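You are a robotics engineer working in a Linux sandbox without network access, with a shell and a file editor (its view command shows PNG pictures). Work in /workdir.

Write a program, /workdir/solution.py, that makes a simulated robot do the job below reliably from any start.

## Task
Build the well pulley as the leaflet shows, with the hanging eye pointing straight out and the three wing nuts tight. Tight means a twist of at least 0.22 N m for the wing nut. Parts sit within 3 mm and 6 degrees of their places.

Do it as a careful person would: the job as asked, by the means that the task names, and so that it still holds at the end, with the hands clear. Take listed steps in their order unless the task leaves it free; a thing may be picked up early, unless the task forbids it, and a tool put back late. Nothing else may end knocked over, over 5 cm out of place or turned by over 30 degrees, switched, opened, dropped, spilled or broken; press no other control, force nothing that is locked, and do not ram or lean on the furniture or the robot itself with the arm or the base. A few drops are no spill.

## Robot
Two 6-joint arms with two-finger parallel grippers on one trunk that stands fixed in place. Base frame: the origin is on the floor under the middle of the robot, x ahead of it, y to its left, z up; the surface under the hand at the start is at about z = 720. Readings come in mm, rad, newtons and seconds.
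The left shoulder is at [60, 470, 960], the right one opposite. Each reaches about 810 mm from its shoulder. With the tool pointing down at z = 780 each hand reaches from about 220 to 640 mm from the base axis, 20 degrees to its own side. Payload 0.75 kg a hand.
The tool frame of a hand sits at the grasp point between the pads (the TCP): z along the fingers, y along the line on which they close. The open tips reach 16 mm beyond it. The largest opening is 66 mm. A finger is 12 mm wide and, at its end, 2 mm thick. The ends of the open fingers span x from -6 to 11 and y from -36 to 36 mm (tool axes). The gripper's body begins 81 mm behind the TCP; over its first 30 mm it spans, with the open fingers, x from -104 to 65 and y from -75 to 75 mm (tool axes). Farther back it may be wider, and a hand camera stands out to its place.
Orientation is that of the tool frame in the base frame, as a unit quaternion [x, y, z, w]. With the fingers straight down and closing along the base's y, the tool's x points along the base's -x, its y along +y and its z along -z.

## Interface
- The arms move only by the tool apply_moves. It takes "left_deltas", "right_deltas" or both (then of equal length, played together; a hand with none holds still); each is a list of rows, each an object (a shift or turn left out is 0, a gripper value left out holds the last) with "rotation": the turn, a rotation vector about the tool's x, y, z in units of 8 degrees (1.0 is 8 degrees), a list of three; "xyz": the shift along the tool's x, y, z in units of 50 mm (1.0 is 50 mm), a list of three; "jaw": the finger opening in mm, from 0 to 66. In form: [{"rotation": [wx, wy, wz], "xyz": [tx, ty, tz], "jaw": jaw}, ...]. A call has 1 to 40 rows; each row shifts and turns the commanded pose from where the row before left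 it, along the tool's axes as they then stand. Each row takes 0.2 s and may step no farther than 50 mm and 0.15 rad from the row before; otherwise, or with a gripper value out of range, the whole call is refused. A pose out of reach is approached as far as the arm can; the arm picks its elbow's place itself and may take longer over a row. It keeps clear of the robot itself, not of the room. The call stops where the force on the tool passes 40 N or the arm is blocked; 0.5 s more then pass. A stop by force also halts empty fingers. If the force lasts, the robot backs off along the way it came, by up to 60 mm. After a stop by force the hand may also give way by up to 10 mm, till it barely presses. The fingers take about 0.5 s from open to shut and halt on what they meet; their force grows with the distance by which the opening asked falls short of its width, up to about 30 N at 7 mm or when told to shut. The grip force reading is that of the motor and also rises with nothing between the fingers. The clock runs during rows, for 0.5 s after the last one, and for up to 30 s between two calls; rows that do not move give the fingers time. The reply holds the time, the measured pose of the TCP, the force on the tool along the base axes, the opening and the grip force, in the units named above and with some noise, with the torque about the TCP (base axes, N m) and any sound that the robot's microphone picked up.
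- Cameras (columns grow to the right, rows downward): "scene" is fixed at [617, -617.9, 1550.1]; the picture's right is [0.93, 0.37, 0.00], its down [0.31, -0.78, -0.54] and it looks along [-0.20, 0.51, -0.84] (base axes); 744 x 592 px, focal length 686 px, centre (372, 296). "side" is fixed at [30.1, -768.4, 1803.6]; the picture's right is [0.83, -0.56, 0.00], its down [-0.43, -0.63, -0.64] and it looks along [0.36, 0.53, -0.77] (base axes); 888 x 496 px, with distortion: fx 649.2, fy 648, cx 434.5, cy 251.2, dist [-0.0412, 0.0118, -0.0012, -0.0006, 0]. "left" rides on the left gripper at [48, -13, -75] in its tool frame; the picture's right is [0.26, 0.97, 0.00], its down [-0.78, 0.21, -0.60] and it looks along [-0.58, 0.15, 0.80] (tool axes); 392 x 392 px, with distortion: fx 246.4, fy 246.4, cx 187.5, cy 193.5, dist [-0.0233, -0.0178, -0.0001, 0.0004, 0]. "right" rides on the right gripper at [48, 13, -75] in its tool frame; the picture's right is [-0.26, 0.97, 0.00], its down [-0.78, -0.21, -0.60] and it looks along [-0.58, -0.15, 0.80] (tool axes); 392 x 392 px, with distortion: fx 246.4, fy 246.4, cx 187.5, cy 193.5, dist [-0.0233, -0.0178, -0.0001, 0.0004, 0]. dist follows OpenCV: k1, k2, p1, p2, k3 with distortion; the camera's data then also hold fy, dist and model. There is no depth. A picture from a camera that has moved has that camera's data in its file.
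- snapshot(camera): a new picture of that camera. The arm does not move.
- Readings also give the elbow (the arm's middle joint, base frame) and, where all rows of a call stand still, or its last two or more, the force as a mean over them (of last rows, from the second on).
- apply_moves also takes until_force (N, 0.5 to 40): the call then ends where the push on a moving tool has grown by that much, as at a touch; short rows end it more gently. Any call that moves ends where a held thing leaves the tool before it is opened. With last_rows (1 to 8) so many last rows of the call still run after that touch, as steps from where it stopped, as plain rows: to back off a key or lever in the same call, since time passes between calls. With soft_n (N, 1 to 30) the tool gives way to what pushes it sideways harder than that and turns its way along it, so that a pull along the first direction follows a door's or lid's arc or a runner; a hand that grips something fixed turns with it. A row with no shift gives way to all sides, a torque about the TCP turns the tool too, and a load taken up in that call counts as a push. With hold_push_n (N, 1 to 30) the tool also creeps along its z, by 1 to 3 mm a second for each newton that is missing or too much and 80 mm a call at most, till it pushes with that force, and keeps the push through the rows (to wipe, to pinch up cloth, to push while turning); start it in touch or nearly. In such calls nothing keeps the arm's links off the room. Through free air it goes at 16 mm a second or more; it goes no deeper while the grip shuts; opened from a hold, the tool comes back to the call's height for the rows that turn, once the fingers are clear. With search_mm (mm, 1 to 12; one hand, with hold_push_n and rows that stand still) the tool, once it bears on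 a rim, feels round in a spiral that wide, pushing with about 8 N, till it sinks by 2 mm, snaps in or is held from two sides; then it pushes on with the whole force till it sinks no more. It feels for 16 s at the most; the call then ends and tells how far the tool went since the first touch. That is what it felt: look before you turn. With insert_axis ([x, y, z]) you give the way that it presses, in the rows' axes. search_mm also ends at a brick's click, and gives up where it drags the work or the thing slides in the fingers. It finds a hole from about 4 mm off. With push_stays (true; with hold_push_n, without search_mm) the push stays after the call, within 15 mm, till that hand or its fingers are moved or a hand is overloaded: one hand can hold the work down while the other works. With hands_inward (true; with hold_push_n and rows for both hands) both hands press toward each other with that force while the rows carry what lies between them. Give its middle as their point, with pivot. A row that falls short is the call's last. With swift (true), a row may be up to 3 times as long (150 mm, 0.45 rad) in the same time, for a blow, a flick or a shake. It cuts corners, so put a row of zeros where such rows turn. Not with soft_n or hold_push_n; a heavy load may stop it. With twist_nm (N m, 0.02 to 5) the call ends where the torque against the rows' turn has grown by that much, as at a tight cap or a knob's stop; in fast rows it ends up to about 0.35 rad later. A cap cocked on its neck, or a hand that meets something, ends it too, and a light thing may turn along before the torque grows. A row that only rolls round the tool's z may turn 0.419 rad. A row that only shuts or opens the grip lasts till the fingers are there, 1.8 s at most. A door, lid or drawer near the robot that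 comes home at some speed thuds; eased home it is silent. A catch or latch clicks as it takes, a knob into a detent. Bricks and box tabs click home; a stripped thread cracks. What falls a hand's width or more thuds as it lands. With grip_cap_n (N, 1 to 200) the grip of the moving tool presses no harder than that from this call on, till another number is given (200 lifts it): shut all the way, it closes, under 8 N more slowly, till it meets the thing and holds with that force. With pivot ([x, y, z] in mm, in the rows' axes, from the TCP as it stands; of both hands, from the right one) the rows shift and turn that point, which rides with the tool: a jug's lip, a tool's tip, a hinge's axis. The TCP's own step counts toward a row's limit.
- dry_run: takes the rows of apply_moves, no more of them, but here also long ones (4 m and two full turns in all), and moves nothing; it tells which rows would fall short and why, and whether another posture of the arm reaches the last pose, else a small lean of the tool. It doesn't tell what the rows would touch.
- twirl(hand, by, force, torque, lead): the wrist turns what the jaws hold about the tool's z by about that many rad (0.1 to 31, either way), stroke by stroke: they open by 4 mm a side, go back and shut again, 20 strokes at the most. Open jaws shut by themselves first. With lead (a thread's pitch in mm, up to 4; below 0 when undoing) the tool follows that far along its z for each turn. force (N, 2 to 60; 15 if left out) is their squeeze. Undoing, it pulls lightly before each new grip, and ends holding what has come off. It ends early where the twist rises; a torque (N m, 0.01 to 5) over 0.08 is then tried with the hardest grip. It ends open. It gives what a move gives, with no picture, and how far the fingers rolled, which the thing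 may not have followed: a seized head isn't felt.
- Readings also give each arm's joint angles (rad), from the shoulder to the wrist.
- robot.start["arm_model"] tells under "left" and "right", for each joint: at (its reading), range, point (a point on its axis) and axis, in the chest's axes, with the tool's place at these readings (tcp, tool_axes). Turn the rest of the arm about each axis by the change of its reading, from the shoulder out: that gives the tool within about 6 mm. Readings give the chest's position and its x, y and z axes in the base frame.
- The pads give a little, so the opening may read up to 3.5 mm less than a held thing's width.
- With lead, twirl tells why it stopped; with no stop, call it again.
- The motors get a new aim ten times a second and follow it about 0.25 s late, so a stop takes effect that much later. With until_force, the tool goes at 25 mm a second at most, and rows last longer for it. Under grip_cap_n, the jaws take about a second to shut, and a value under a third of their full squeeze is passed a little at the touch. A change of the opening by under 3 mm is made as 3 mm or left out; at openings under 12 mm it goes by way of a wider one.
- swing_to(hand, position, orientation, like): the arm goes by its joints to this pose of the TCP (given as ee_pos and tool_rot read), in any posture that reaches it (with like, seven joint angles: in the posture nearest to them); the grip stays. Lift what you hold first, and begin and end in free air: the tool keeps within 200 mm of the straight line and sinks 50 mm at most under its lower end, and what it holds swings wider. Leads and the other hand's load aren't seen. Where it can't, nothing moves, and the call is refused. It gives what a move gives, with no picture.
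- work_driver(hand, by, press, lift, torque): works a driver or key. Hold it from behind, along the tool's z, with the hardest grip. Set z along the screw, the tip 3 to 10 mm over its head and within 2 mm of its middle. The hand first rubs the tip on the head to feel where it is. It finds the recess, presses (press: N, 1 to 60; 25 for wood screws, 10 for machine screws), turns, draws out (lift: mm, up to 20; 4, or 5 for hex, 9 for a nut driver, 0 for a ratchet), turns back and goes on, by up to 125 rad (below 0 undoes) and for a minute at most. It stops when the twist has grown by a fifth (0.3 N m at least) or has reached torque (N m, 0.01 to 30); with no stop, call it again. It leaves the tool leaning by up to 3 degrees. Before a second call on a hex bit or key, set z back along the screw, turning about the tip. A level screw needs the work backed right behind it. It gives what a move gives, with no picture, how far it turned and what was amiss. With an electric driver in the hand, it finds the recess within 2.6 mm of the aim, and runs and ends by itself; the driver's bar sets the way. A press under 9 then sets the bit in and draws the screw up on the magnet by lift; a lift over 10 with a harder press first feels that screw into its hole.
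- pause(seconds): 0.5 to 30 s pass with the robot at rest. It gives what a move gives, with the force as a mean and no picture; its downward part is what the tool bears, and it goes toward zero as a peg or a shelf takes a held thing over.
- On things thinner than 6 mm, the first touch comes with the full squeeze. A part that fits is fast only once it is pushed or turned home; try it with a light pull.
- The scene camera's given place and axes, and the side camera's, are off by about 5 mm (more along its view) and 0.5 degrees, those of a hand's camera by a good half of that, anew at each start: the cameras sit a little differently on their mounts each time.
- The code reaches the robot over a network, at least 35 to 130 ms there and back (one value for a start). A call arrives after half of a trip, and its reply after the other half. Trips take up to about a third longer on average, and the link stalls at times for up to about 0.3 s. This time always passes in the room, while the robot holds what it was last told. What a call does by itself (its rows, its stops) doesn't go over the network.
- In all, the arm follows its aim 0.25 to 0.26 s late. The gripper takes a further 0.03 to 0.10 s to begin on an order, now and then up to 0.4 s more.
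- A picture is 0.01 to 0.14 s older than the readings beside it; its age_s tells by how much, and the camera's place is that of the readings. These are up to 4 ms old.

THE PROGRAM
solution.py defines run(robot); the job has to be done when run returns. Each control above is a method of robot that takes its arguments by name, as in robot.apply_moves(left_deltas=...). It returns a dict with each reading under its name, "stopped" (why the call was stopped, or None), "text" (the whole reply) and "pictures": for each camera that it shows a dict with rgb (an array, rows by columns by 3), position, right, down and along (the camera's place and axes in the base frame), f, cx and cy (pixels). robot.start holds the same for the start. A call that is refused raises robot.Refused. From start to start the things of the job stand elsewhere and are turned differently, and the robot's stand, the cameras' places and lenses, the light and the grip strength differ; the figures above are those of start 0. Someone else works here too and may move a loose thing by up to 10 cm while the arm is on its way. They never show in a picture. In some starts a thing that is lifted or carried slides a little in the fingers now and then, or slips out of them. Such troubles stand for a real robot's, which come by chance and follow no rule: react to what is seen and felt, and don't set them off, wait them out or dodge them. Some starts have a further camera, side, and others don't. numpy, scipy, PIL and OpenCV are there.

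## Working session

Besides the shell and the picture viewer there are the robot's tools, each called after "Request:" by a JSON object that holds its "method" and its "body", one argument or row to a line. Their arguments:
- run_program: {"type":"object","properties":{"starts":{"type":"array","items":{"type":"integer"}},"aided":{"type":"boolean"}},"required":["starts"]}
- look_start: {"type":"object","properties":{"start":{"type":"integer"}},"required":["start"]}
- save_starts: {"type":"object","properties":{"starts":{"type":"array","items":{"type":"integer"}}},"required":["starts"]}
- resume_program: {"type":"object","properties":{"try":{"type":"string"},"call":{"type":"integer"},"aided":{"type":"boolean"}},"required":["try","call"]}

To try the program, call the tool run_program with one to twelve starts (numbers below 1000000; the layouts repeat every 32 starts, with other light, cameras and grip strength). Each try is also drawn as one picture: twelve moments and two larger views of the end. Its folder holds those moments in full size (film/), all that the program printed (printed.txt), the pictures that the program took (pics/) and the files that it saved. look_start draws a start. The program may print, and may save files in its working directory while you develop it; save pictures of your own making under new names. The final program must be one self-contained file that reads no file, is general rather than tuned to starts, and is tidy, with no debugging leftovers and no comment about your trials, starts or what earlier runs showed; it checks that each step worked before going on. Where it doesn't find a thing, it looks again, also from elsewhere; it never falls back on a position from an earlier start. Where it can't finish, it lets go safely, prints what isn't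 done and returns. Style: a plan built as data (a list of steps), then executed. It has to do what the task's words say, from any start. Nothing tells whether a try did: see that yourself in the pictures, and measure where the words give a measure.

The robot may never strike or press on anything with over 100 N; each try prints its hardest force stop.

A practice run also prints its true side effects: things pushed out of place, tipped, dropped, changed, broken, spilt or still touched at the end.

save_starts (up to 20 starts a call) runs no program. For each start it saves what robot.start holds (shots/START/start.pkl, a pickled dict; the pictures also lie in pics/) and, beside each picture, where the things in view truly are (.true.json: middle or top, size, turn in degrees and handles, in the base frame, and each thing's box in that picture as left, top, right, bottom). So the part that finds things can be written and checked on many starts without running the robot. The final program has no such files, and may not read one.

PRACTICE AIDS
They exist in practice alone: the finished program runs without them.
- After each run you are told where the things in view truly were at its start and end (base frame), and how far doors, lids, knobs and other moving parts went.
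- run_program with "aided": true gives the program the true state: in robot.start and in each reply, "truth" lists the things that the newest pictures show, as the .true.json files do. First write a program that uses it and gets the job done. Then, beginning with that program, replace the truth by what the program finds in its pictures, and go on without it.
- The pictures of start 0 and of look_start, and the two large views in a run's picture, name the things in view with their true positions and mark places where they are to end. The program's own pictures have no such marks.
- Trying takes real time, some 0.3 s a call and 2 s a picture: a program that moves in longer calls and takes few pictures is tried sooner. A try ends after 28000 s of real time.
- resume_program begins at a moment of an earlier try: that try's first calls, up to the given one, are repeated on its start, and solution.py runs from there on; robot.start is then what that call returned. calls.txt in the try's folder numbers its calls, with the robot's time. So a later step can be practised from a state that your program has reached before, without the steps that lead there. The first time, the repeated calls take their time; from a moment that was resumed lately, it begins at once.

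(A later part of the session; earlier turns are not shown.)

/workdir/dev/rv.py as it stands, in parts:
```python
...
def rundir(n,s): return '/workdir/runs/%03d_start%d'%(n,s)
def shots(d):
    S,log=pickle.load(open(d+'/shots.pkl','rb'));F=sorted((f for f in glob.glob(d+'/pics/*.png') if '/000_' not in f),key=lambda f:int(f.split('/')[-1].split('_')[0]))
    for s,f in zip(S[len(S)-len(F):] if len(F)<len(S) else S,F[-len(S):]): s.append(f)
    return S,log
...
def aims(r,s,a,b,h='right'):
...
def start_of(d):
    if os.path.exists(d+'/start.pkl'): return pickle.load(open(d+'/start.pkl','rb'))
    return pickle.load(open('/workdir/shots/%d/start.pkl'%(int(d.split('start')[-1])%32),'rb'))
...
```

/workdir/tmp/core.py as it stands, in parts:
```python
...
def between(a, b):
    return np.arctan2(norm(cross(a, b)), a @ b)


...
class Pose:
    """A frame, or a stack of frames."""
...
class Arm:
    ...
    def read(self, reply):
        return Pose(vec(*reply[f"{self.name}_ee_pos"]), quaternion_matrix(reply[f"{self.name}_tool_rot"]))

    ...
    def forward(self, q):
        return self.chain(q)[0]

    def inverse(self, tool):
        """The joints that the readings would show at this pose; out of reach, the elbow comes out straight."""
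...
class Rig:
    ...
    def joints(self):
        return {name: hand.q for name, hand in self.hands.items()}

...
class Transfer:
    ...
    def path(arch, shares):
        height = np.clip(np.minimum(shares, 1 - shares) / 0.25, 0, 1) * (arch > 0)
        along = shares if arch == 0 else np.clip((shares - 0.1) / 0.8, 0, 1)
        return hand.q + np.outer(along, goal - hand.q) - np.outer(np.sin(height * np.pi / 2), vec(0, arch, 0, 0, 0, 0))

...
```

View /workdir/tmp/a.png

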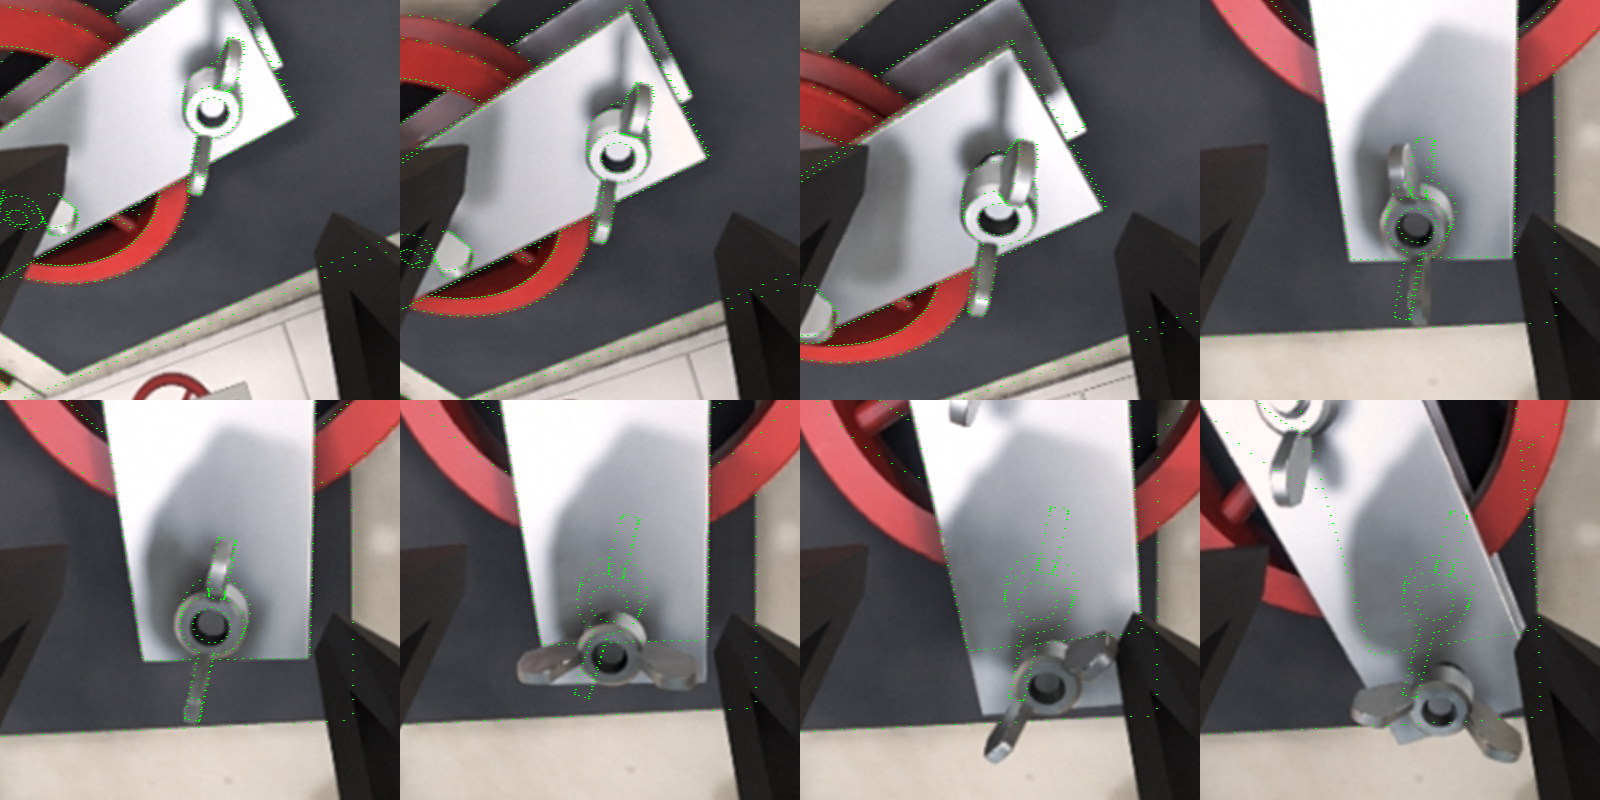

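```bash
cd /workdir/dev; python3 -c "
from rv import *
aims(26,96,1318,1351,'left');aims(26,96,1386,1402,'left');aims(26,151,940,971)" | cut -c1-170
```

```text
1318 2 q [-44.2  71.7  28.6   0.4  68.8   1.9] aim-q [ 0.5 -4.1  4.7  0.3 -0.6  0.7] F [-8.5, 9.1, 1.0] w 53.7 
1319 2 q [-44.2  71.8  28.5   0.4  68.8   1.9] aim-q [ 0.5 -4.2  5.   0.3 -1.   0.7] F [-4.1, 3.7, 1.8] w 53.7 
1320 2 q [-44.2  71.8  28.9   0.4  67.9   2. ] aim-q [ 0.4 -3.9  4.8  0.3 -0.2  0.6] F [2.7, -2.9, 3.0] w 53.7 
1321 2 q [-44.2  71.9  29.8   0.7  67.1   1.8] aim-q [ 0.5 -3.9  3.9  0.5  0.4  0.3] F [5.3, -4.8, 1.7] w 53.7 
1323 1 q [-44.2  71.8  29.1   0.6  67.8   1.8] aim-q [ 0.6 -4.5  3.8  0.4 -0.1  0.8] F [-9.6, 8.5, -0.8] w 53.7 
1324 6 q [-44.6  71.9  28.4   0.3  67.8 110.6] aim-q [ 1.  -4.6  4.5  0.7 -0.1  1.6] F [5.5, -5.5, 2.3] w 22.8 
1325 11 q [ -44.2   71.9   28.1    0.8   67.8 -112.6] aim-q [ 0.6 -4.6  4.8  0.2 -0.1  0.2] F [6.1, -6.9, 1.8] w 53.7 
1327 2 q [ -44.2   72.3   28.2    0.6   68.5 -112.5] aim-q [ 0.9 -4.2  5.   0.1 -0.2  1.2] F [-8.4, 9.5, 1.8] w 53.7 
1328 2 q [ -44.2   72.4   29.2    0.5   67.7 -112.5] aim-q [ 1.  -6.1  4.   0.   0.   1.4] F [13.9, -14.2, -2.9] w 53.7 
1329 2 q [ -44.    72.3   29.2    0.4   67.9 -111.9] aim-q [ 0.9 -6.2  4.   0.  -0.1  0.9] F [9.0, -8.8, -4.0] w 53.7 
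1330 1 q [ -44.    72.3   30.     0.4   67.2 -111.8] aim-q [ 0.8 -5.3  3.1  0.3  0.7  0.7] F [12.6, -11.8, -2.3] w 53.7 
1331 11 q [-44.   72.3  28.6   0.1  68.4 110.8] aim-q [ 0.9 -5.2  4.5  0.6 -0.4  1.5] F [-1.2, -0.5, -1.1] w 23.1 
1332 11 q [ -43.9   72.1   28.2    0.4   68.  -112.4] aim-q [ 0.8 -5.   4.9  0.3 -0.1  0. ] F [2.2, -2.9, -0.6] w 54.1 
1334 2 q [ -43.7   72.    29.4    0.2   67.4 -112.1] aim-q [ 0.8 -6.4  4.2  0.7  0.2  0.9] F [12.2, -11.4, -3.2] w 54.1 
1335 2 q [ -43.7   71.4   30.4    0.4   67.1 -112. ] aim-q [ 0.5 -5.9  3.5  0.5  0.9  0.8] F [13.0, -12.3, -1.8] w 54.1 
1336 2 q [ -43.7   71.5   29.     0.6   68.3 -112.4] aim-q [ 0.4 -4.   4.5  0.4 -0.3  0.6] F [-9.5, 9.1, 0.6] w 54.1 
1337 1 q [ -43.7   71.4   28.5    0.5   68.6 -112.5] aim-q [ 0.6 -4.9  4.6  0.4 -0.4  0.9] F [-6.1, 6.6, -1.2] w 54.1 
1338 11 q [-44.3  71.3  28.9   0.3  68.2 110.6] aim-q [ 1.2 -4.8  4.3  0.6 -0.1  1.7] F [-5.4, 3.6, -1.0] w 23.1 
1339 11 q [ -43.7   71.4   29.2    0.6   67.8 -112.4] aim-q [ 0.5 -4.9  3.9  0.3  0.4 -0. ] F [2.9, -1.8, -0.6] w 53.7 
1341 2 q [ -43.7   72.5   27.8    0.2   68.6 -112. ] aim-q [ 0.6 -4.4  5.2  0.3 -0.6  0.6] F [-12.6, 11.1, 0.9] w 53.7 
1342 1 q [ -43.7   72.5   27.8    0.2   68.5 -112. ] aim-q [ 0.5 -5.1  4.9  0.5 -0.5  0.5] F [-5.1, 6.2, -0.6] w 53.7 
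1343 11 q [-43.9  72.4  28.1  -0.1  68.2 111.1] aim-q [ 0.7 -5.1  4.6  0.8 -0.2  1.2] F [0.5, -1.2, 0.1] w 22.8 
1344 11 q [ -43.6   72.2   28.3    0.4   68.1 -112.5] aim-q [ 0.4 -4.8  4.4  0.2 -0.   0.1] F [-6.8, 5.9, -0.7] w 53.7 
1346 2 q [ -44.3   71.8   30.8    0.5   66.8 -113.4] aim-q [ 0.4 -6.5  4.7  0.6 -0.2  0.5] F [14.2, -14.1, -2.4] w 53.7 
1347 2 q [ -44.4   71.2   31.5    0.8   66.5 -113.3] aim-q [ 0.4 -6.2  3.9  0.3  0.5  1.1] F [14.4, -13.2, -2.6] w 53.7 
1348 2 q [ -44.3   71.    31.6    0.3   66.8 -112.8] aim-q [ 0.6 -6.1  3.5  0.3  0.3  0.7] F [3.8, -3.3, -3.9] w 53.7 
1349 1 q [ -44.3   71.    31.5    0.4   66.8 -112.9] aim-q [ 0.5 -5.3  4.3  0.4  0.   0.6] F [-2.5, 1.7, -1.9] w 53.7 
1350 11 q [-44.3  70.9  32.    0.4  66.3 110.7] aim-q [ 0.6 -5.2  3.8  0.4  0.5  1.6] F [11.1, -9.6, -1.3] w 22.8 
1351 11 q [ -44.3   70.4   31.4    0.7   66.5 -112.5] aim-q [ 0.5 -4.7  4.4  0.2  0.3  0.1] F [6.2, -5.2, 0.5] w 53.7 
1386 1 q [-42.8  71.7  29.    0.6  74.5 -23.5] aim-q [ 0.5 -5.   4.7  0.5 -0.2  0.6] F [-3.2, 1.4, -0.7] w 53.7 
1387 7 q [-43.1  71.7  28.9   0.5  74.4 110.5] aim-q [ 0.8 -4.9  4.9  0.6 -0.2  1.7] F [6.7, -7.1, 1.9] w 23.1 
1388 11 q [ -42.9   71.6   29.2    0.5   74.  -112.8] aim-q [ 0.6 -4.8  4.5  0.5  0.2  0.3] F [3.4, -3.2, -0.6] w 54.1 
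1390 2 q [ -42.8   71.7   28.7    0.5   74.5 -113. ] aim-q [ 0.7 -4.   4.6  0.3 -0.1  1.1] F [-5.1, 3.2, 2.3] w 54.1 
1391 2 q [ -42.8   72.    29.     0.2   74.1 -112.5] aim-q [ 0.6 -4.3  5.1  0.5 -0.4  0.8] F [-7.9, 6.2, 1.4] w 54.1 
1392 1 q [ -42.7   72.    29.     0.1   74.1 -112.4] aim-q [ 0.5 -5.1  4.5  0.6 -0.   0.5] F [-3.7, 1.6, 0.0] w 54.1 
1393 11 q [-42.6  72.   28.7   0.4  74.4 110.9] aim-q [ 0.4 -5.1  4.8  0.3 -0.3  1.4] F [-6.8, 6.9, -1.1] w 23.1 
1394 11 q [ -42.8   72.    28.9    0.3   74.2 -112.1] aim-q [ 0.6 -5.1  4.7  0.5 -0.1 -0.3] F [8.3, -8.7, 0.2] w 54.1 
1396 2 q [ -42.6   72.1   28.5    0.3   74.5 -112.2] aim-q [ 0.7 -4.   4.3  0.8 -0.1  0.8] F [-13.6, 11.7, 0.5] w 54.1 
1397 1 q [ -42.6   72.2   28.     0.3   74.9 -112.3] aim-q [ 0.6 -5.   4.9  0.6 -0.5  0.6] F [-3.3, 3.0, 0.5] w 54.1 
1398 11 q [-42.7  72.3  27.7   0.2  75.  111.5] aim-q [ 0.6 -5.1  5.2  0.7 -0.6  0.8] F [6.1, -7.4, 1.6] w 23.5 
1399 11 q [ -42.7   72.2   28.1    0.3   74.7 -112.4] aim-q [ 0.6 -5.1  4.8  0.6 -0.3  0. ] F [-1.5, 0.1, -0.6] w 54.4 
1401 2 q [ -42.5   72.    30.4    0.3   72.1 -112.3] aim-q [ 0.6 -6.6  4.7  0.6 -0.2  0.5] F [13.8, -13.7, -3.1] w 54.4 
1402 2 q [ -42.4   71.5   30.5    0.3   72.2 -112.7] aim-q [ 0.3 -6.6  4.8  0.9 -0.2  0.1] F [13.6, -13.9, -3.4] w 54.4 
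940 1 q [  38.    73.    28.3   -1.2   57.3 -110.6] aim-q [ 0.  -0.7  0.1  0.2 -0.1  0. ] F [9.7, 6.9, -0.2] w 54.1 
941 11 q [ 37.6  72.8  28.3  -1.4  57.9 110.7] aim-q [ 0.4 -0.5  0.2  0.4 -0.7  1. ] F [-1.2, -2.3, 1.8] w 23.8 
942 11 q [  37.9   72.8   28.3   -1.2   57.6 -112.3] aim-q [ 0.1 -0.5  0.2  0.2 -0.3 -0.7] F [4.0, 3.3, -0.4] w 53.8 
944 2 q [  38.    73.1   27.9   -1.1   57.9 -111. ] aim-q [ 0.1  0.7 -0.2  0.4 -0.1  0. ] F [-14.3, -11.4, 0.9] w 53.8 
945 2 q [  38.    73.4   28.3   -1.    57.7 -111.2] aim-q [-0.2  0.6  0.1  0.4 -0.4 -0.4] F [-10.0, -7.2, 1.3] w 53.8 
946 2 q [  37.9   73.3   28.2   -0.9   57.5 -111.3] aim-q [-0.2  0.7 -0.5  0.3 -0.2 -0.3] F [-10.4, -6.8, 1.8] w 53.8 
947 1 q [  37.9   73.4   27.8   -0.8   58.  -111.4] aim-q [-0.  -0.5  0.2  0.1 -0.6 -0.1] F [-4.9, -3.1, 0.2] w 53.8 
948 11 q [ 37.6  73.2  27.7  -1.3  58.1 111.2] aim-q [ 0.3 -0.4  0.4  0.6 -0.7  0.5] F [5.7, 2.8, 7.3] w 22.9 
949 11 q [  37.7   73.2   27.8   -0.8   57.9 -112.3] aim-q [ 0.2 -0.4  0.2  0.1 -0.4 -0.7] F [-10.4, -7.2, -0.4] w 53.9 
951 2 q [  38.    73.8   27.5   -0.8   57.1 -111.4] aim-q [ 0.2  0.3  0.9  0.1 -1.1  0.5] F [-5.2, -5.6, 1.9] w 53.9 
952 1 q [  38.    73.6   27.8   -0.9   56.9 -111.3] aim-q [-0.  -0.5  0.1  0.3 -0.3  0.1] F [-0.8, 0.3, -0.4] w 53.9 
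953 11 q [ 37.5  73.3  27.8  -1.1  57.3 110.9] aim-q [ 0.5 -0.2  0.   0.6 -0.7  0.8] F [-5.6, -5.3, 5.8] w 23.2 
954 11 q [  37.9   73.3   27.3   -0.9   57.2 -112.3] aim-q [ 0.1 -0.2  0.5  0.3 -0.6 -0.6] F [-11.4, -9.5, -1.1] w 54.0 
956 2 q [  38.    73.4   28.2   -0.7   55.9 -111.2] aim-q [ 0.3  0.7  0.6 -0.  -0.3  0.4] F [3.7, 2.7, 2.4] w 54.0 
957 2 q [  38.1   73.5   28.5   -0.8   56.3 -111.1] aim-q [ 0.2  0.6  0.3 -0.  -0.2  0.3] F [-3.7, -3.6, 1.9] w 54.0 
958 2 q [  38.1   73.7   27.8   -1.2   56.6 -110.8] aim-q [-0.1  0.5  0.2  0.3 -0.4  0.1] F [-15.3, -10.7, 0.8] w 54.0 
959 1 q [  38.2   73.8   27.5   -1.1   56.9 -110.6] aim-q [ 0.  -0.6  0.7  0.2 -0.8 -0. ] F [-9.5, -6.7, -0.5] w 54.0 
960 11 q [ 37.6  73.3  28.2  -1.4  56.6 111.2] aim-q [ 0.6 -0.1 -0.   0.5 -0.5  0.5] F [-7.1, -8.3, 1.3] w 23.8 
961 11 q [  38.    73.4   27.3   -1.1   57.1 -112.6] aim-q [ 0.1 -0.2  0.9  0.2 -0.9 -0.3] F [-6.8, -6.0, -0.4] w 53.8 
963 2 q [  38.2   74.5   26.3   -0.5   57.3 -111.1] aim-q [ 0.2  0.6  0.1 -0.  -0.4  0.5] F [-15.5, -11.5, 1.4] w 53.8 
964 1 q [  38.2   74.4   26.3   -0.3   57.4 -111.2] aim-q [ 0.1 -0.4  0.4 -0.2 -0.6  0.3] F [-8.5, -5.9, -0.4] w 53.8 
965 11 q [ 37.7  74.1  26.3  -1.2  57.2 111.5] aim-q [ 0.6 -0.1  0.4  0.7 -0.5  0.3] F [-4.5, -6.9, -0.2] w 22.6 
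966 11 q [  38.5   74.2   26.2   -0.7   57.3 -111.9] aim-q [-0.2 -0.2  0.5  0.2 -0.6 -1. ] F [-1.0, 0.2, 0.9] w 53.8 
968 2 q [  38.8   74.2   27.2   -1.1   56.6 -110.2] aim-q [ 0.2  0.7  0.5  0.1 -0.5  0.2] F [1.4, 0.6, 2.2] w 53.8 
969 1 q [  38.8   74.1   27.3   -1.1   56.5 -110.2] aim-q [ 0.  -0.4  0.1  0.2 -0.3  0.1] F [-7.5, -6.1, -1.8] w 53.8 
970 11 q [ 38.6  74.2  26.9  -1.3  56.9 111.1] aim-q [ 0.2 -0.5  0.5  0.3 -0.7  0.6] F [8.1, 5.1, 4.8] w 23.2 
971 11 q [  38.9   74.1   27.    -1.1   56.6 -112.7] aim-q [-0.1 -0.4  0.4  0.1 -0.4 -0.2] F [3.6, 3.1, -0.8] w 54.2 
```

```bash
cd /workdir/dev; cat > q29.py <<'EOF'
from rv import *
r,s,a,b=eval(sys.argv[1])
S,L=shots(rundir(r,s));st=start_of(rundir(r,s))
byn={x[3]:x for x in S}
for i,(n,k,kw,x) in enumerate(L):
    if a<=n<=b and k=='snapshot' and n in byn and L[i-1][1]=='apply_moves':
        v=byn[n][0];arm=Arm(st,v.name);p=L[i-1][3]
        q=arm.inverse(arm.read(p));print(n,v.name,((v.joints[v.name]-q)/DEG).round(2),arm.forward(v.joints[v.name]).p-arm.forward(q).p,'dt',x.get('time',0)-p['time'],list(x.keys())[:3])
EOF
python3 q29.py "26,96,1300,1460"; python3 - <<'EOF'
import sys;sys.path.insert(0,'/workdir/dev')
from rv import *
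np.set_printoptions(precision=2)
S,L=shots(rundir(26,96))
for n,k,kw,x in L:
    if 1327<=n<=1338 and k=='apply_moves': print(n,x['time'],np.array(x['left_joint angles'])/DEG,x['left_ee_pos'],kw['left_deltas'][:2])
EOF
```

```text
1300 right [ 0.  -0.   0.2 -0.2 -0.2  0.1] [-0.2 -0.2 -0.8] dt -1946.2 ['stopped', 'taken', 'truth']
1305 left [ 0.   0.2 -0.2 -0.1  0.1  0.1] [ 0.2 -0.2 -0.4] dt -1966.1 ['stopped', 'taken', 'truth']
1307 left [-0.   0.2 -0.4  0.   0.1  0.1] [ 0.3 -0.5 -0.5] dt -1968.1 ['stopped', 'taken', 'truth']
1322 left [ 0.   0.2 -0.3 -0.1  0.1  0.1] [ 0.4 -0.4 -0.3] dt -1982.1 ['stopped', 'taken', 'truth']
1326 left [-0.1 -0.2  0.7 -0.1 -0.5 -0.4] [-1.2 -0.3 -1. ] dt -1988.2 ['stopped', 'taken', 'truth']
1333 left [-0.  -0.3  0.7 -0.1 -0.5 -0.3] [-1.   0.  -0.6] dt -1998.5 ['stopped', 'taken', 'truth']
1340 left [-0.1 -0.2  0.5  0.1 -0.4 -0.5] [-1.  -0.4 -0.4] dt -2008.6 ['stopped', 'taken', 'truth']
1345 left [-0.1 -0.1  0.3 -0.  -0.2 -0.3] [-1.1 -0.8 -0.3] dt -2016.8 ['stopped', 'taken', 'truth']
1352 left [-0.  -0.2  0.6 -0.1 -0.5 -0.4] [-1.  -0.3 -0.6] dt -2027.9 ['stopped', 'taken', 'truth']
1355 left [ 0.  -0.   0.2 -0.1 -0.2  0.1] [ 0.1 -0.  -0.6] dt -2036.1 ['stopped', 'taken', 'truth']
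1359 right [-0.  -0.   0.1 -0.1 -0.2 -0. ] [ 0.1 -0.4 -0.7] dt -2054.1 ['stopped', 'taken', 'truth']
1362 left [ 0.   0.1 -0.1 -0.1  0.   0.1] [ 0.2 -0.2 -0.5] dt -2072.1 ['stopped', 'taken', 'truth']
1364 left [-0.1 -0.1  0.3 -0.  -0.2  0.1] [-1.  -0.6 -0.4] dt -2077.8 ['stopped', 'taken', 'truth']
1366 left [ 0.   0.   0.1 -0.  -0.1  0.1] [ 0.1 -0.2 -0.4] dt -2083.1 ['stopped', 'taken', 'truth']
1368 left [ 0.   0.1 -0.1 -0.1 -0.   0.1] [ 0.1 -0.2 -0.6] dt -2084.7 ['stopped', 'taken', 'truth']
1385 left [ 0.   0.1 -0.1 -0.1 -0.   0.1] [-0.  -0.1 -0.7] dt -2100.7 ['stopped', 'taken', 'truth']
1389 left [-0.1 -0.1  0.4  0.  -0.2 -0.2] [-1.1 -0.4 -0.6] dt -2107.0 ['stopped', 'taken', 'truth']
1395 left [-0.1 -0.1  0.4  0.  -0.3 -0.5] [-0.9 -0.3 -0.8] dt -2116.5 ['stopped', 'taken', 'truth']
1400 left [-0.1 -0.4  1.   0.1 -0.7 -0.5] [-1.4 -0.3 -0.6] dt -2125.8 ['stopped', 'taken', 'truth']
1407 left [-0.1 -0.4  0.8  0.  -0.6 -0.1] [-1.   0.  -0.5] dt -2136.6 ['stopped', 'taken', 'truth']
1414 left [-0.1 -0.2  0.5  0.  -0.5 -0.3] [-0.8 -0.5 -0.6] dt -2147.2 ['stopped', 'taken', 'truth']
1419 left [-0.1 -0.4  1.   0.  -0.7 -0.4] [-1.2 -0.2 -0.8] dt -2156.1 ['stopped', 'taken', 'truth']
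1426 left [-0.1 -0.3  0.7  0.1 -0.5 -0.3] [-1.  -0.3 -0.6] dt -2166.0 ['stopped', 'taken', 'truth']
1432 left [-0.1 -0.2  0.6 -0.1 -0.5 -0.3] [-1.  -0.2 -0.7] dt -2175.6 ['stopped', 'taken', 'truth']
1437 left [-0.1 -0.2  0.7  0.1 -0.5 -0.4] [-1.1  0.1 -1.6] dt -2190.6 ['stopped', 'taken', 'truth']
1442 left [-0.1 -0.3  0.7  0.  -0.4 -0.2] [-1.2 -0.3 -0.7] dt -2206.4 ['stopped', 'taken', 'truth']
1449 left [-0.1 -0.3  0.6  0.  -0.5 -0.3] [-0.9 -0.4 -0.6] dt -2226.2 ['stopped', 'taken', 'truth']
1456 left [ 0.   0.  -0.  -0.1 -0.1  0.1] [ 0.  -0.2 -0.4] dt -2240.2 ['stopped', 'taken', 'truth']
1459 left [ 0.   0.3 -0.6 -0.1  0.3  0.1] [ 0.4 -0.6 -0.1] dt -2244.8 ['stopped', 'taken', 'truth']
1327 1989.3 [ 44.18  61.02   0.    39.59  -0.52  68.53 112.47] [508.9, 36.6, 801.7] [{'xyz': [-0.096185, 0.13217, 0.204399], 'rotation': [-0.220717, -0.052364, 0.077847]}, {}]
1328 1990.4 [ 44.12  61.08   0.    40.62  -0.4   67.72 112.47] [507.5, 37.8, 796.2] [{'xyz': [0.051589, -0.193687, -0.387896], 'rotation': [0.282037, 0.123418, 0.001537]}, {}]
1329 1991.3 [ 44.    61.02   0.    40.62  -0.4   67.72 111.78] [508.8, 39.1, 797.3] [{'xyz': [-0.010028, -0.029098, -0.048661], 'rotation': [0.025927, 0.016267, 0.005227]}, {}]
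1330 1992.1 [ 44.    60.91   0.    41.6   -0.29  66.98 111.78] [507.2, 40.0, 792.2] [{'xyz': [-0.027861, 0.093111, 0.194186], 'rotation': [-0.120007, -0.073524, 0.011501]}]
1331 1995.5 [  44.12   60.79    0.     40.22   -0.17   68.12 -110.81] [508.0, 37.0, 800.6] [{'jaw': 23.0}, {'xyz': [0.0, 0.0, 0.0], 'rotation': [-0.0, -0.0, 2.792144]}]
1332 1998.5 [ 43.89  60.79   0.    39.48  -0.29  68.12 112.3 ] [512.0, 36.2, 805.1] [{'jaw': 54.0}, {'xyz': [0.0, 0.0, 0.0], 'rotation': [0.0, 0.0, -2.808634]}]
1334 1999.7 [ 43.72  60.62   0.    40.91  -0.17  67.21 112.13] [511.3, 39.7, 799.4] [{'xyz': [-0.026639, -0.107075, -0.22934], 'rotation': [0.154515, 0.033447, 0.130152]}, {}]
1335 2000.7 [ 43.72  60.22   0.    41.48  -0.4   67.21 111.78] [510.8, 41.5, 800.8] [{'xyz': [0.036408, 0.058609, -0.010723], 'rotation': [-0.061417, -0.024243, 0.036835]}, {}]
1336 2001.7 [ 43.72  60.22   0.    40.28  -0.4   68.18 112.3 ] [512.3, 40.3, 806.9] [{'xyz': [-0.017764, 0.132277, 0.359079], 'rotation': [-0.175167, -0.066423, -0.058065]}, {}]
1337 2002.7 [ 43.72  60.22   0.    39.82  -0.4   68.58 112.3 ] [513.0, 39.4, 810.3] [{'xyz': [0.003365, -0.105112, -0.225297], 'rotation': [0.117781, 0.048932, 0.00061]}]
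1338 2005.6 [  44.29   60.22    0.     39.99   -0.29   68.41 -110.7 ] [507.7, 34.0, 809.2] [{'jaw': 23.0}, {'xyz': [0.0, 0.0, 0.0], 'rotation': [0.0, 0.0, 2.79854]}]
```

```bash
cd /workdir/dev; cat > q30.py <<'EOF'
from rv import *
def series(r,s):
    S,L=shots(rundir(r,s));st=start_of(rundir(r,s));out=[]
    for h in('left','right'):
        arm=Arm(st,h);first=next(x for x in L if x[1]=='apply_moves')
        cmd=arm.read(first[3]) if h+'_deltas' not in first[2] else None
        prev=None
        for n,k,kw,x in L:
            if k!='apply_moves' or h+'_deltas' not in kw: continue
            if cmd is not None:
                for row in kw[h+'_deltas']: cmd=cmd@Pose(vec(*row.get('xyz',(0,0,0)))*50,rot(vec(*row.get('rotation',(0,0,0)))*8*DEG))
            q=arm.inverse(arm.read(x))
            if x['stopped']: cmd=arm.read(x);prev=None;continue
            if cmd is not None:
                a=arm.inverse(cmd)
                if prev: out.append((h,n,len(kw[h+'_deltas']),q/DEG,(a-q)/DEG,(a-prev[0])/DEG,(q-prev[1])/DEG,x))
                prev=a,q
    return out
if __name__=='__main__':
    np.set_printoptions(precision=2)
    for o in series(26,96):
        if 1305<=o[1]<=1351 and o[0]=='left': print(o[1],o[2],'q2 %.1f'%o[3][2],'a-q',o[4][:5],'da',o[5][:5],'dq',o[6][:5])
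EOF
python3 q30.py
```

```text
1306 6 q2 28.1 a-q [ 0.25 -0.16  1.53  0.47 -0.98] da [ 0.44 -0.01  3.17 -0.77 -2.67] dq [ 0.13  0.12  2.86 -0.74 -2.65]
1308 2 q2 28.0 a-q [ 0.29 -0.28  1.48  0.73 -1.23] da [ 0.15  0.   -0.17  0.71  0.02] dq [ 0.12  0.12 -0.12  0.45  0.28]
1309 2 q2 28.3 a-q [ 0.27  0.2   1.32  0.5  -1.17] da [ 0.06  0.47  0.22 -0.52 -0.39] dq [ 0.08 -0.01  0.38 -0.29 -0.45]
1310 2 q2 27.4 a-q [ 0.2  -0.17  1.49  0.64 -1.35] da [ 0.01  0.05 -0.75  0.56 -0.02] dq [ 0.08  0.41 -0.91  0.42  0.16]
1311 2 q2 29.3 a-q [-0.05 -2.1   0.83  0.71 -0.65] da [-0.24 -2.07  1.26 -0.55 -0.45] dq [ 0.01 -0.14  1.92 -0.62 -1.16]
1312 2 q2 28.8 a-q [-0.08  0.3   0.81  0.8  -0.9 ] da [-0.06  2.54 -0.6   0.76 -0.79] dq [-0.03  0.14 -0.58  0.68 -0.54]
1313 2 q2 28.7 a-q [-0.04 -0.05  1.5   0.51 -1.22] da [ 0.03 -0.06  0.61 -0.54 -0.  ] dq [-0.01  0.29 -0.08 -0.26  0.32]
1314 2 q2 28.6 a-q [-0.04 -0.08  1.62  0.54 -1.37] da [ 0.01  0.17  0.06 -0.02 -0.18] dq [ 0.    0.2  -0.06 -0.04 -0.03]
1315 2 q2 28.7 a-q [-0.02 -0.02  1.58  0.53 -1.39] da [-0.01  0.1   0.08  0.   -0.17] dq [-0.02  0.04  0.12  0.   -0.16]
1316 2 q2 28.5 a-q [-0.02 -0.22  2.04  0.5  -1.55] da [ 0.    0.16  0.19  0.   -0.36] dq [-0.    0.36 -0.27  0.03 -0.2 ]
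1317 2 q2 28.7 a-q [-0.02 -0.27  1.73  0.56 -1.41] da [-0.    0.   -0.09  0.01 -0.02] dq [-0.    0.05  0.22 -0.04 -0.15]
1318 2 q2 28.6 a-q [-0.02 -0.33  1.97  0.56 -1.68] da [ 0.   -0.    0.14  0.   -0.22] dq [-0.    0.05 -0.11 -0.    0.05]
1319 2 q2 28.5 a-q [-0.01 -0.36  2.23  0.55 -2.  ] da [ 0.   -0.    0.21  0.   -0.3 ] dq [-0.01  0.03 -0.05  0.    0.01]
1320 2 q2 28.9 a-q [-0.05 -0.    1.89  0.62 -1.2 ] da [ 0.    0.42  0.01  0.   -0.14] dq [ 0.04  0.07  0.35 -0.06 -0.93]
1321 2 q2 29.8 a-q [ 0.02 -0.01  0.98  0.75 -0.52] da [ 0.    0.02  0.01  0.45 -0.04] dq [-0.07  0.03  0.92  0.32 -0.72]
1323 1 q2 29.1 a-q [ 0.13 -0.76  1.19  0.7  -1.16] da [ 0.12 -0.83 -0.52 -0.12  0.01] dq [ 0.01 -0.08 -0.72 -0.06  0.65]
1324 6 q2 28.4 a-q [ 0.46 -0.87  1.89  1.   -1.15] da [0. 0. 0. 0. 0.] dq [-0.33  0.1  -0.71 -0.31 -0.01]
1325 11 q2 28.1 a-q [ 0.1  -0.87  2.18  0.51 -1.15] da [0. 0. 0. 0. 0.] dq [ 0.36  0.01 -0.28  0.5   0.  ]
1327 2 q2 28.2 a-q [ 0.38 -0.35  2.12  0.35 -1.17] da [ 0.3   0.97  0.1  -0.37  0.72] dq [ 0.03  0.45  0.15 -0.21  0.74]
1328 2 q2 29.2 a-q [ 0.48 -2.53  1.67  0.3  -1.25] da [ 0.12 -2.16  0.55 -0.12 -0.85] dq [ 0.01  0.02  1.   -0.07 -0.77]
1329 2 q2 29.2 a-q [ 0.4  -2.7   1.74  0.31 -1.39] da [ 0.11 -0.24  0.   -0.08 -0.  ] dq [ 0.19 -0.08 -0.06 -0.08  0.14]
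1330 1 q2 30.0 a-q [ 0.33 -1.63  0.56  0.61 -0.42] da [-0.1   1.12 -0.32  0.24  0.31] dq [-0.02  0.05  0.86 -0.07 -0.66]
1331 11 q2 28.6 a-q [ 0.38 -1.54  1.98  0.92 -1.58] da [0. 0. 0. 0. 0.] dq [-0.06 -0.09 -1.42 -0.31  1.16]
1332 11 q2 28.2 a-q [ 0.28 -1.36  2.37  0.6  -1.21] da [0. 0. 0. 0. 0.] dq [ 0.11 -0.18 -0.39  0.32 -0.36]
1334 2 q2 29.4 a-q [ 0.27 -2.87  2.11  0.97 -1.2 ] da [ 0.23 -1.59  0.95  0.18 -0.61] dq [ 0.24 -0.08  1.2  -0.19 -0.63]
1335 2 q2 30.4 a-q [-0.02 -2.39  1.36  0.79 -0.46] da [-0.27 -0.14  0.2   0.06  0.48] dq [ 0.01 -0.62  0.94  0.25 -0.26]
1336 2 q2 29.0 a-q [-0.11 -0.25  1.79  0.66 -1.38] da [-0.11  2.23 -0.93 -0.    0.2 ] dq [-0.02  0.1  -1.36  0.13  1.12]
1337 1 q2 28.5 a-q [ 0.05 -1.29  2.27  0.65 -1.63] da [ 0.16 -1.11  0.   -0.05  0.09] dq [-0.   -0.08 -0.48 -0.04  0.34]
1338 11 q2 28.9 a-q [ 0.67 -1.24  1.95  0.9  -1.29] da [0. 0. 0. 0. 0.] dq [-0.62 -0.05  0.32 -0.25 -0.34]
1339 11 q2 29.2 a-q [ 0.03 -1.26  1.56  0.57 -0.82] da [0. 0. 0. 0. 0.] dq [ 0.64  0.01  0.39  0.33 -0.47]
1341 2 q2 27.8 a-q [ 0.11 -0.57  2.3   0.61 -1.58] da [ 0.05  1.88 -0.69 -0.37  0.02] dq [-0.03  1.19 -1.42 -0.41  0.78]
1342 1 q2 27.8 a-q [ 0.02 -1.43  2.31  0.77 -1.59] da [-0.09 -0.94 -0.02  0.14 -0.02] dq [ 0.   -0.08 -0.02 -0.03 -0.01]
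1343 11 q2 28.1 a-q [ 0.23 -1.41  1.99  1.09 -1.29] da [0. 0. 0. 0. 0.] dq [-0.21 -0.02  0.31 -0.32 -0.3 ]
1344 11 q2 28.3 a-q [-0.06 -1.12  1.8   0.54 -1.12] da [0. 0. 0. 0. 0.] dq [ 0.29 -0.28  0.19  0.55 -0.17]
1346 2 q2 30.8 a-q [-0.11 -2.96  2.47  0.92 -1.55] da [-0.73 -2.24  3.16  0.47 -1.7 ] dq [-0.69 -0.4   2.5   0.09 -1.26]
1347 2 q2 31.5 a-q [-0.05 -2.71  1.77  0.59 -0.84] da [-0.03 -0.34  0.   -0.    0.43] dq [-0.08 -0.59  0.69  0.33 -0.28]
1348 2 q2 31.6 a-q [ 0.08 -2.57  1.39  0.61 -1.05] da [ 0.26 -0.   -0.33 -0.48  0.07] dq [ 0.12 -0.14  0.06 -0.51  0.28]
1349 1 q2 31.5 a-q [-0.01 -1.71  1.9   0.67 -1.24] da [-0.08  0.84  0.5   0.17 -0.18] dq [ 0.01 -0.02 -0.01  0.12  0.01]
1350 11 q2 32.0 a-q [ 0.07 -1.64  1.42  0.68 -0.76] da [0. 0. 0. 0. 0.] dq [-0.08 -0.07  0.48 -0.01 -0.48]
1351 11 q2 31.4 a-q [ 0.04 -1.13  2.09  0.45 -0.9 ] da [0. 0. 0. 0. 0.] dq [ 0.03 -0.51 -0.67  0.23  0.14]
```

```bash
cd /workdir/dev; cat > q31.py <<'EOF'
from rv import *
import collections
rows=[]
for r,ss in((26,(96,103,106,121,151,142,140)),(24,(96,97,101,103,105,106,121,124))):
  for s in ss:
    S,L=shots(rundir(r,s));st=start_of(rundir(r,s));arms={h:Arm(st,h) for h in('left','right')};prev={};seq=[];lastn=0
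    def flush():
        if len(seq)>5:
            a=np.array([x[1:] for x in seq]);print(r,s,seq[0][0],'q2 %.0f tilt %.0f strokes %d'%(a[:,0].mean(),a[:,1].mean(),len(a)),'dz drive %.1f+-%.1f'%(a[:,2].mean(),a[:,2].std()),'dz back %.1f+-%.1f'%(a[:,3].mean(),a[:,3].std()),'z sd %.1f'%np.std(a[:,4]-np.polyval(np.polyfit(np.arange(len(a)),a[:,4],1),np.arange(len(a)))),'dxy drive %.1f back %.1f'%(a[:,5].mean(),a[:,6].mean()),'calls/stroke %.1f'%((lastn-n0)/len(a)))
    M=[(n,kw,x) for n,k,kw,x in L if k=='apply_moves']
    for i,(n,kw,x) in enumerate(M[1:-2],1):
        m=[key for key in kw if 'deltas' in key][0];h=m.split('_')[0]
        if 'twist_nm' in kw and not x['stopped']:
            P=[arms[h].read(M[j][2]) for j in(i-1,i,i+1)];p=[y.out(Z*12) for y in P]
            if n-lastn>25 or (seq and seq[0][0]!=h): flush();seq=[];n0=n
            seq.append((h,arms[h].inverse(P[0])[2]/DEG,between(P[0].axis,-Z)/DEG,p[1][2]-p[0][2],p[2][2]-p[1][2],p[1][2],norm((p[1]-p[0])[:2]),norm((p[2]-p[1])[:2])));lastn=n
    flush()
EOF
python3 q31.py | sort -k5 -n
```

```text
26 103 right q2 24 tilt 6 strokes 12 dz drive 0.7+-1.4 dz back -0.2+-1.7 z sd 1.3 dxy drive 3.5 back 3.1 calls/stroke 5.1
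26 121 left q2 24 tilt 11 strokes 12 dz drive 0.7+-2.2 dz back 0.6+-2.1 z sd 2.0 dxy drive 4.2 back 4.1 calls/stroke 4.3
24 96 right q2 25 tilt 13 strokes 11 dz drive 1.5+-3.6 dz back 0.7+-3.8 z sd 3.1 dxy drive 4.2 back 3.7 calls/stroke 4.8
26 103 left q2 25 tilt 12 strokes 9 dz drive 1.3+-2.7 dz back 0.5+-1.8 z sd 2.6 dxy drive 3.1 back 2.5 calls/stroke 4.9
26 96 right q2 25 tilt 10 strokes 12 dz drive 1.7+-2.9 dz back -0.0+-3.1 z sd 2.7 dxy drive 2.8 back 2.6 calls/stroke 5.5
24 121 right q2 27 tilt 10 strokes 8 dz drive -0.3+-3.9 dz back -0.2+-1.1 z sd 3.3 dxy drive 1.9 back 1.3 calls/stroke 4.4
24 124 right q2 27 tilt 3 strokes 12 dz drive -0.4+-1.8 dz back 1.0+-1.4 z sd 2.3 dxy drive 2.5 back 2.0 calls/stroke 4.6
24 97 left q2 27 tilt 7 strokes 12 dz drive -0.2+-4.0 dz back 0.3+-2.4 z sd 3.8 dxy drive 1.8 back 1.5 calls/stroke 4.4
26 106 left q2 27 tilt 2 strokes 12 dz drive 0.3+-1.2 dz back 1.6+-2.1 z sd 1.6 dxy drive 2.0 back 1.9 calls/stroke 5.1
26 142 right q2 27 tilt 7 strokes 11 dz drive 1.2+-2.0 dz back 0.2+-2.5 z sd 2.8 dxy drive 3.8 back 3.0 calls/stroke 5.5
26 151 right q2 27 tilt 20 strokes 7 dz drive 2.8+-2.4 dz back 3.1+-1.4 z sd 2.1 dxy drive 5.8 back 7.4 calls/stroke 5.0
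24 105 left q2 28 tilt 2 strokes 13 dz drive 1.1+-3.5 dz back 1.1+-2.8 z sd 3.6 dxy drive 3.0 back 3.1 calls/stroke 4.5
26 121 right q2 28 tilt 9 strokes 12 dz drive 1.4+-1.3 dz back 0.4+-2.1 z sd 1.3 dxy drive 2.9 back 2.6 calls/stroke 4.8
26 140 right q2 28 tilt 1 strokes 14 dz drive -0.1+-2.3 dz back -0.2+-2.1 z sd 2.3 dxy drive 1.5 back 1.5 calls/stroke 5.6
26 151 right q2 28 tilt 22 strokes 7 dz drive 1.9+-1.5 dz back 1.7+-1.6 z sd 2.4 dxy drive 5.8 back 5.6 calls/stroke 5.1
24 105 right q2 30 tilt 2 strokes 13 dz drive 1.4+-5.4 dz back 0.4+-1.8 z sd 5.4 dxy drive 2.3 back 2.0 calls/stroke 4.9
26 140 left q2 30 tilt 3 strokes 12 dz drive -0.3+-2.2 dz back 0.3+-1.9 z sd 1.3 dxy drive 1.5 back 1.5 calls/stroke 4.9
26 96 left q2 30 tilt 6 strokes 11 dz drive 0.8+-2.1 dz back -0.0+-1.4 z sd 1.5 dxy drive 1.9 back 1.5 calls/stroke 5.5
24 96 right q2 35 tilt 8 strokes 12 dz drive -0.6+-3.3 dz back 0.2+-2.6 z sd 3.1 dxy drive 2.3 back 1.8 calls/stroke 4.7
24 124 left q2 36 tilt 2 strokes 12 dz drive -0.2+-1.9 dz back 0.4+-1.1 z sd 2.1 dxy drive 1.7 back 2.0 calls/stroke 4.0
26 151 right q2 39 tilt 1 strokes 12 dz drive 0.1+-0.6 dz back 0.7+-0.7 z sd 1.1 dxy drive 1.1 back 1.2 calls/stroke 4.4
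26 96 right q2 39 tilt 7 strokes 12 dz drive 1.3+-1.6 dz back 0.7+-2.0 z sd 1.5 dxy drive 2.1 back 2.1 calls/stroke 4.3
24 101 right q2 50 tilt 5 strokes 9 dz drive 0.2+-1.3 dz back -0.0+-0.7 z sd 0.7 dxy drive 1.0 back 1.1 calls/stroke 4.7
24 97 right q2 50 tilt 2 strokes 11 dz drive 0.4+-0.8 dz back 0.6+-0.7 z sd 1.4 dxy drive 2.5 back 2.0 calls/stroke 4.0
26 103 right q2 50 tilt 5 strokes 12 dz drive 0.6+-0.5 dz back 0.2+-0.4 z sd 1.2 dxy drive 2.1 back 2.2 calls/stroke 4.5
26 142 right q2 52 tilt 3 strokes 12 dz drive 0.2+-0.6 dz back 0.4+-0.6 z sd 1.1 dxy drive 2.0 back 1.4 calls/stroke 4.8
24 124 right q2 55 tilt 3 strokes 12 dz drive 0.3+-1.2 dz back 0.3+-0.6 z sd 1.5 dxy drive 1.7 back 1.8 calls/stroke 4.1
26 140 left q2 55 tilt 2 strokes 12 dz drive 0.0+-0.5 dz back 0.2+-0.5 z sd 1.0 dxy drive 1.5 back 1.5 calls/stroke 4.2
24 105 left q2 56 tilt 1 strokes 12 dz drive 0.1+-1.7 dz back 0.3+-1.1 z sd 2.0 dxy drive 2.0 back 1.6 calls/stroke 4.5
24 106 right q2 56 tilt 2 strokes 12 dz drive -0.1+-1.3 dz back -0.2+-0.6 z sd 1.3 dxy drive 2.0 back 1.8 calls/stroke 3.8
26 106 right q2 58 tilt 2 strokes 12 dz drive 0.1+-0.5 dz back 0.5+-0.4 z sd 1.2 dxy drive 2.6 back 2.1 calls/stroke 4.1
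26 142 right q2 71 tilt 2 strokes 12 dz drive 0.6+-0.3 dz back 0.5+-0.3 z sd 1.0 dxy drive 1.7 back 1.5 calls/stroke 4.8
24 97 right q2 75 tilt 2 strokes 12 dz drive 0.4+-1.0 dz back 0.1+-0.7 z sd 1.1 dxy drive 1.8 back 1.7 calls/stroke 4.3
24 106 right q2 76 tilt 2 strokes 12 dz drive -0.3+-0.8 dz back -0.2+-0.4 z sd 1.2 dxy drive 1.3 back 0.7 calls/stroke 3.6
26 106 right q2 78 tilt 2 strokes 12 dz drive 0.1+-0.4 dz back 0.2+-0.2 z sd 0.8 dxy drive 1.4 back 1.4 calls/stroke 4.2
```

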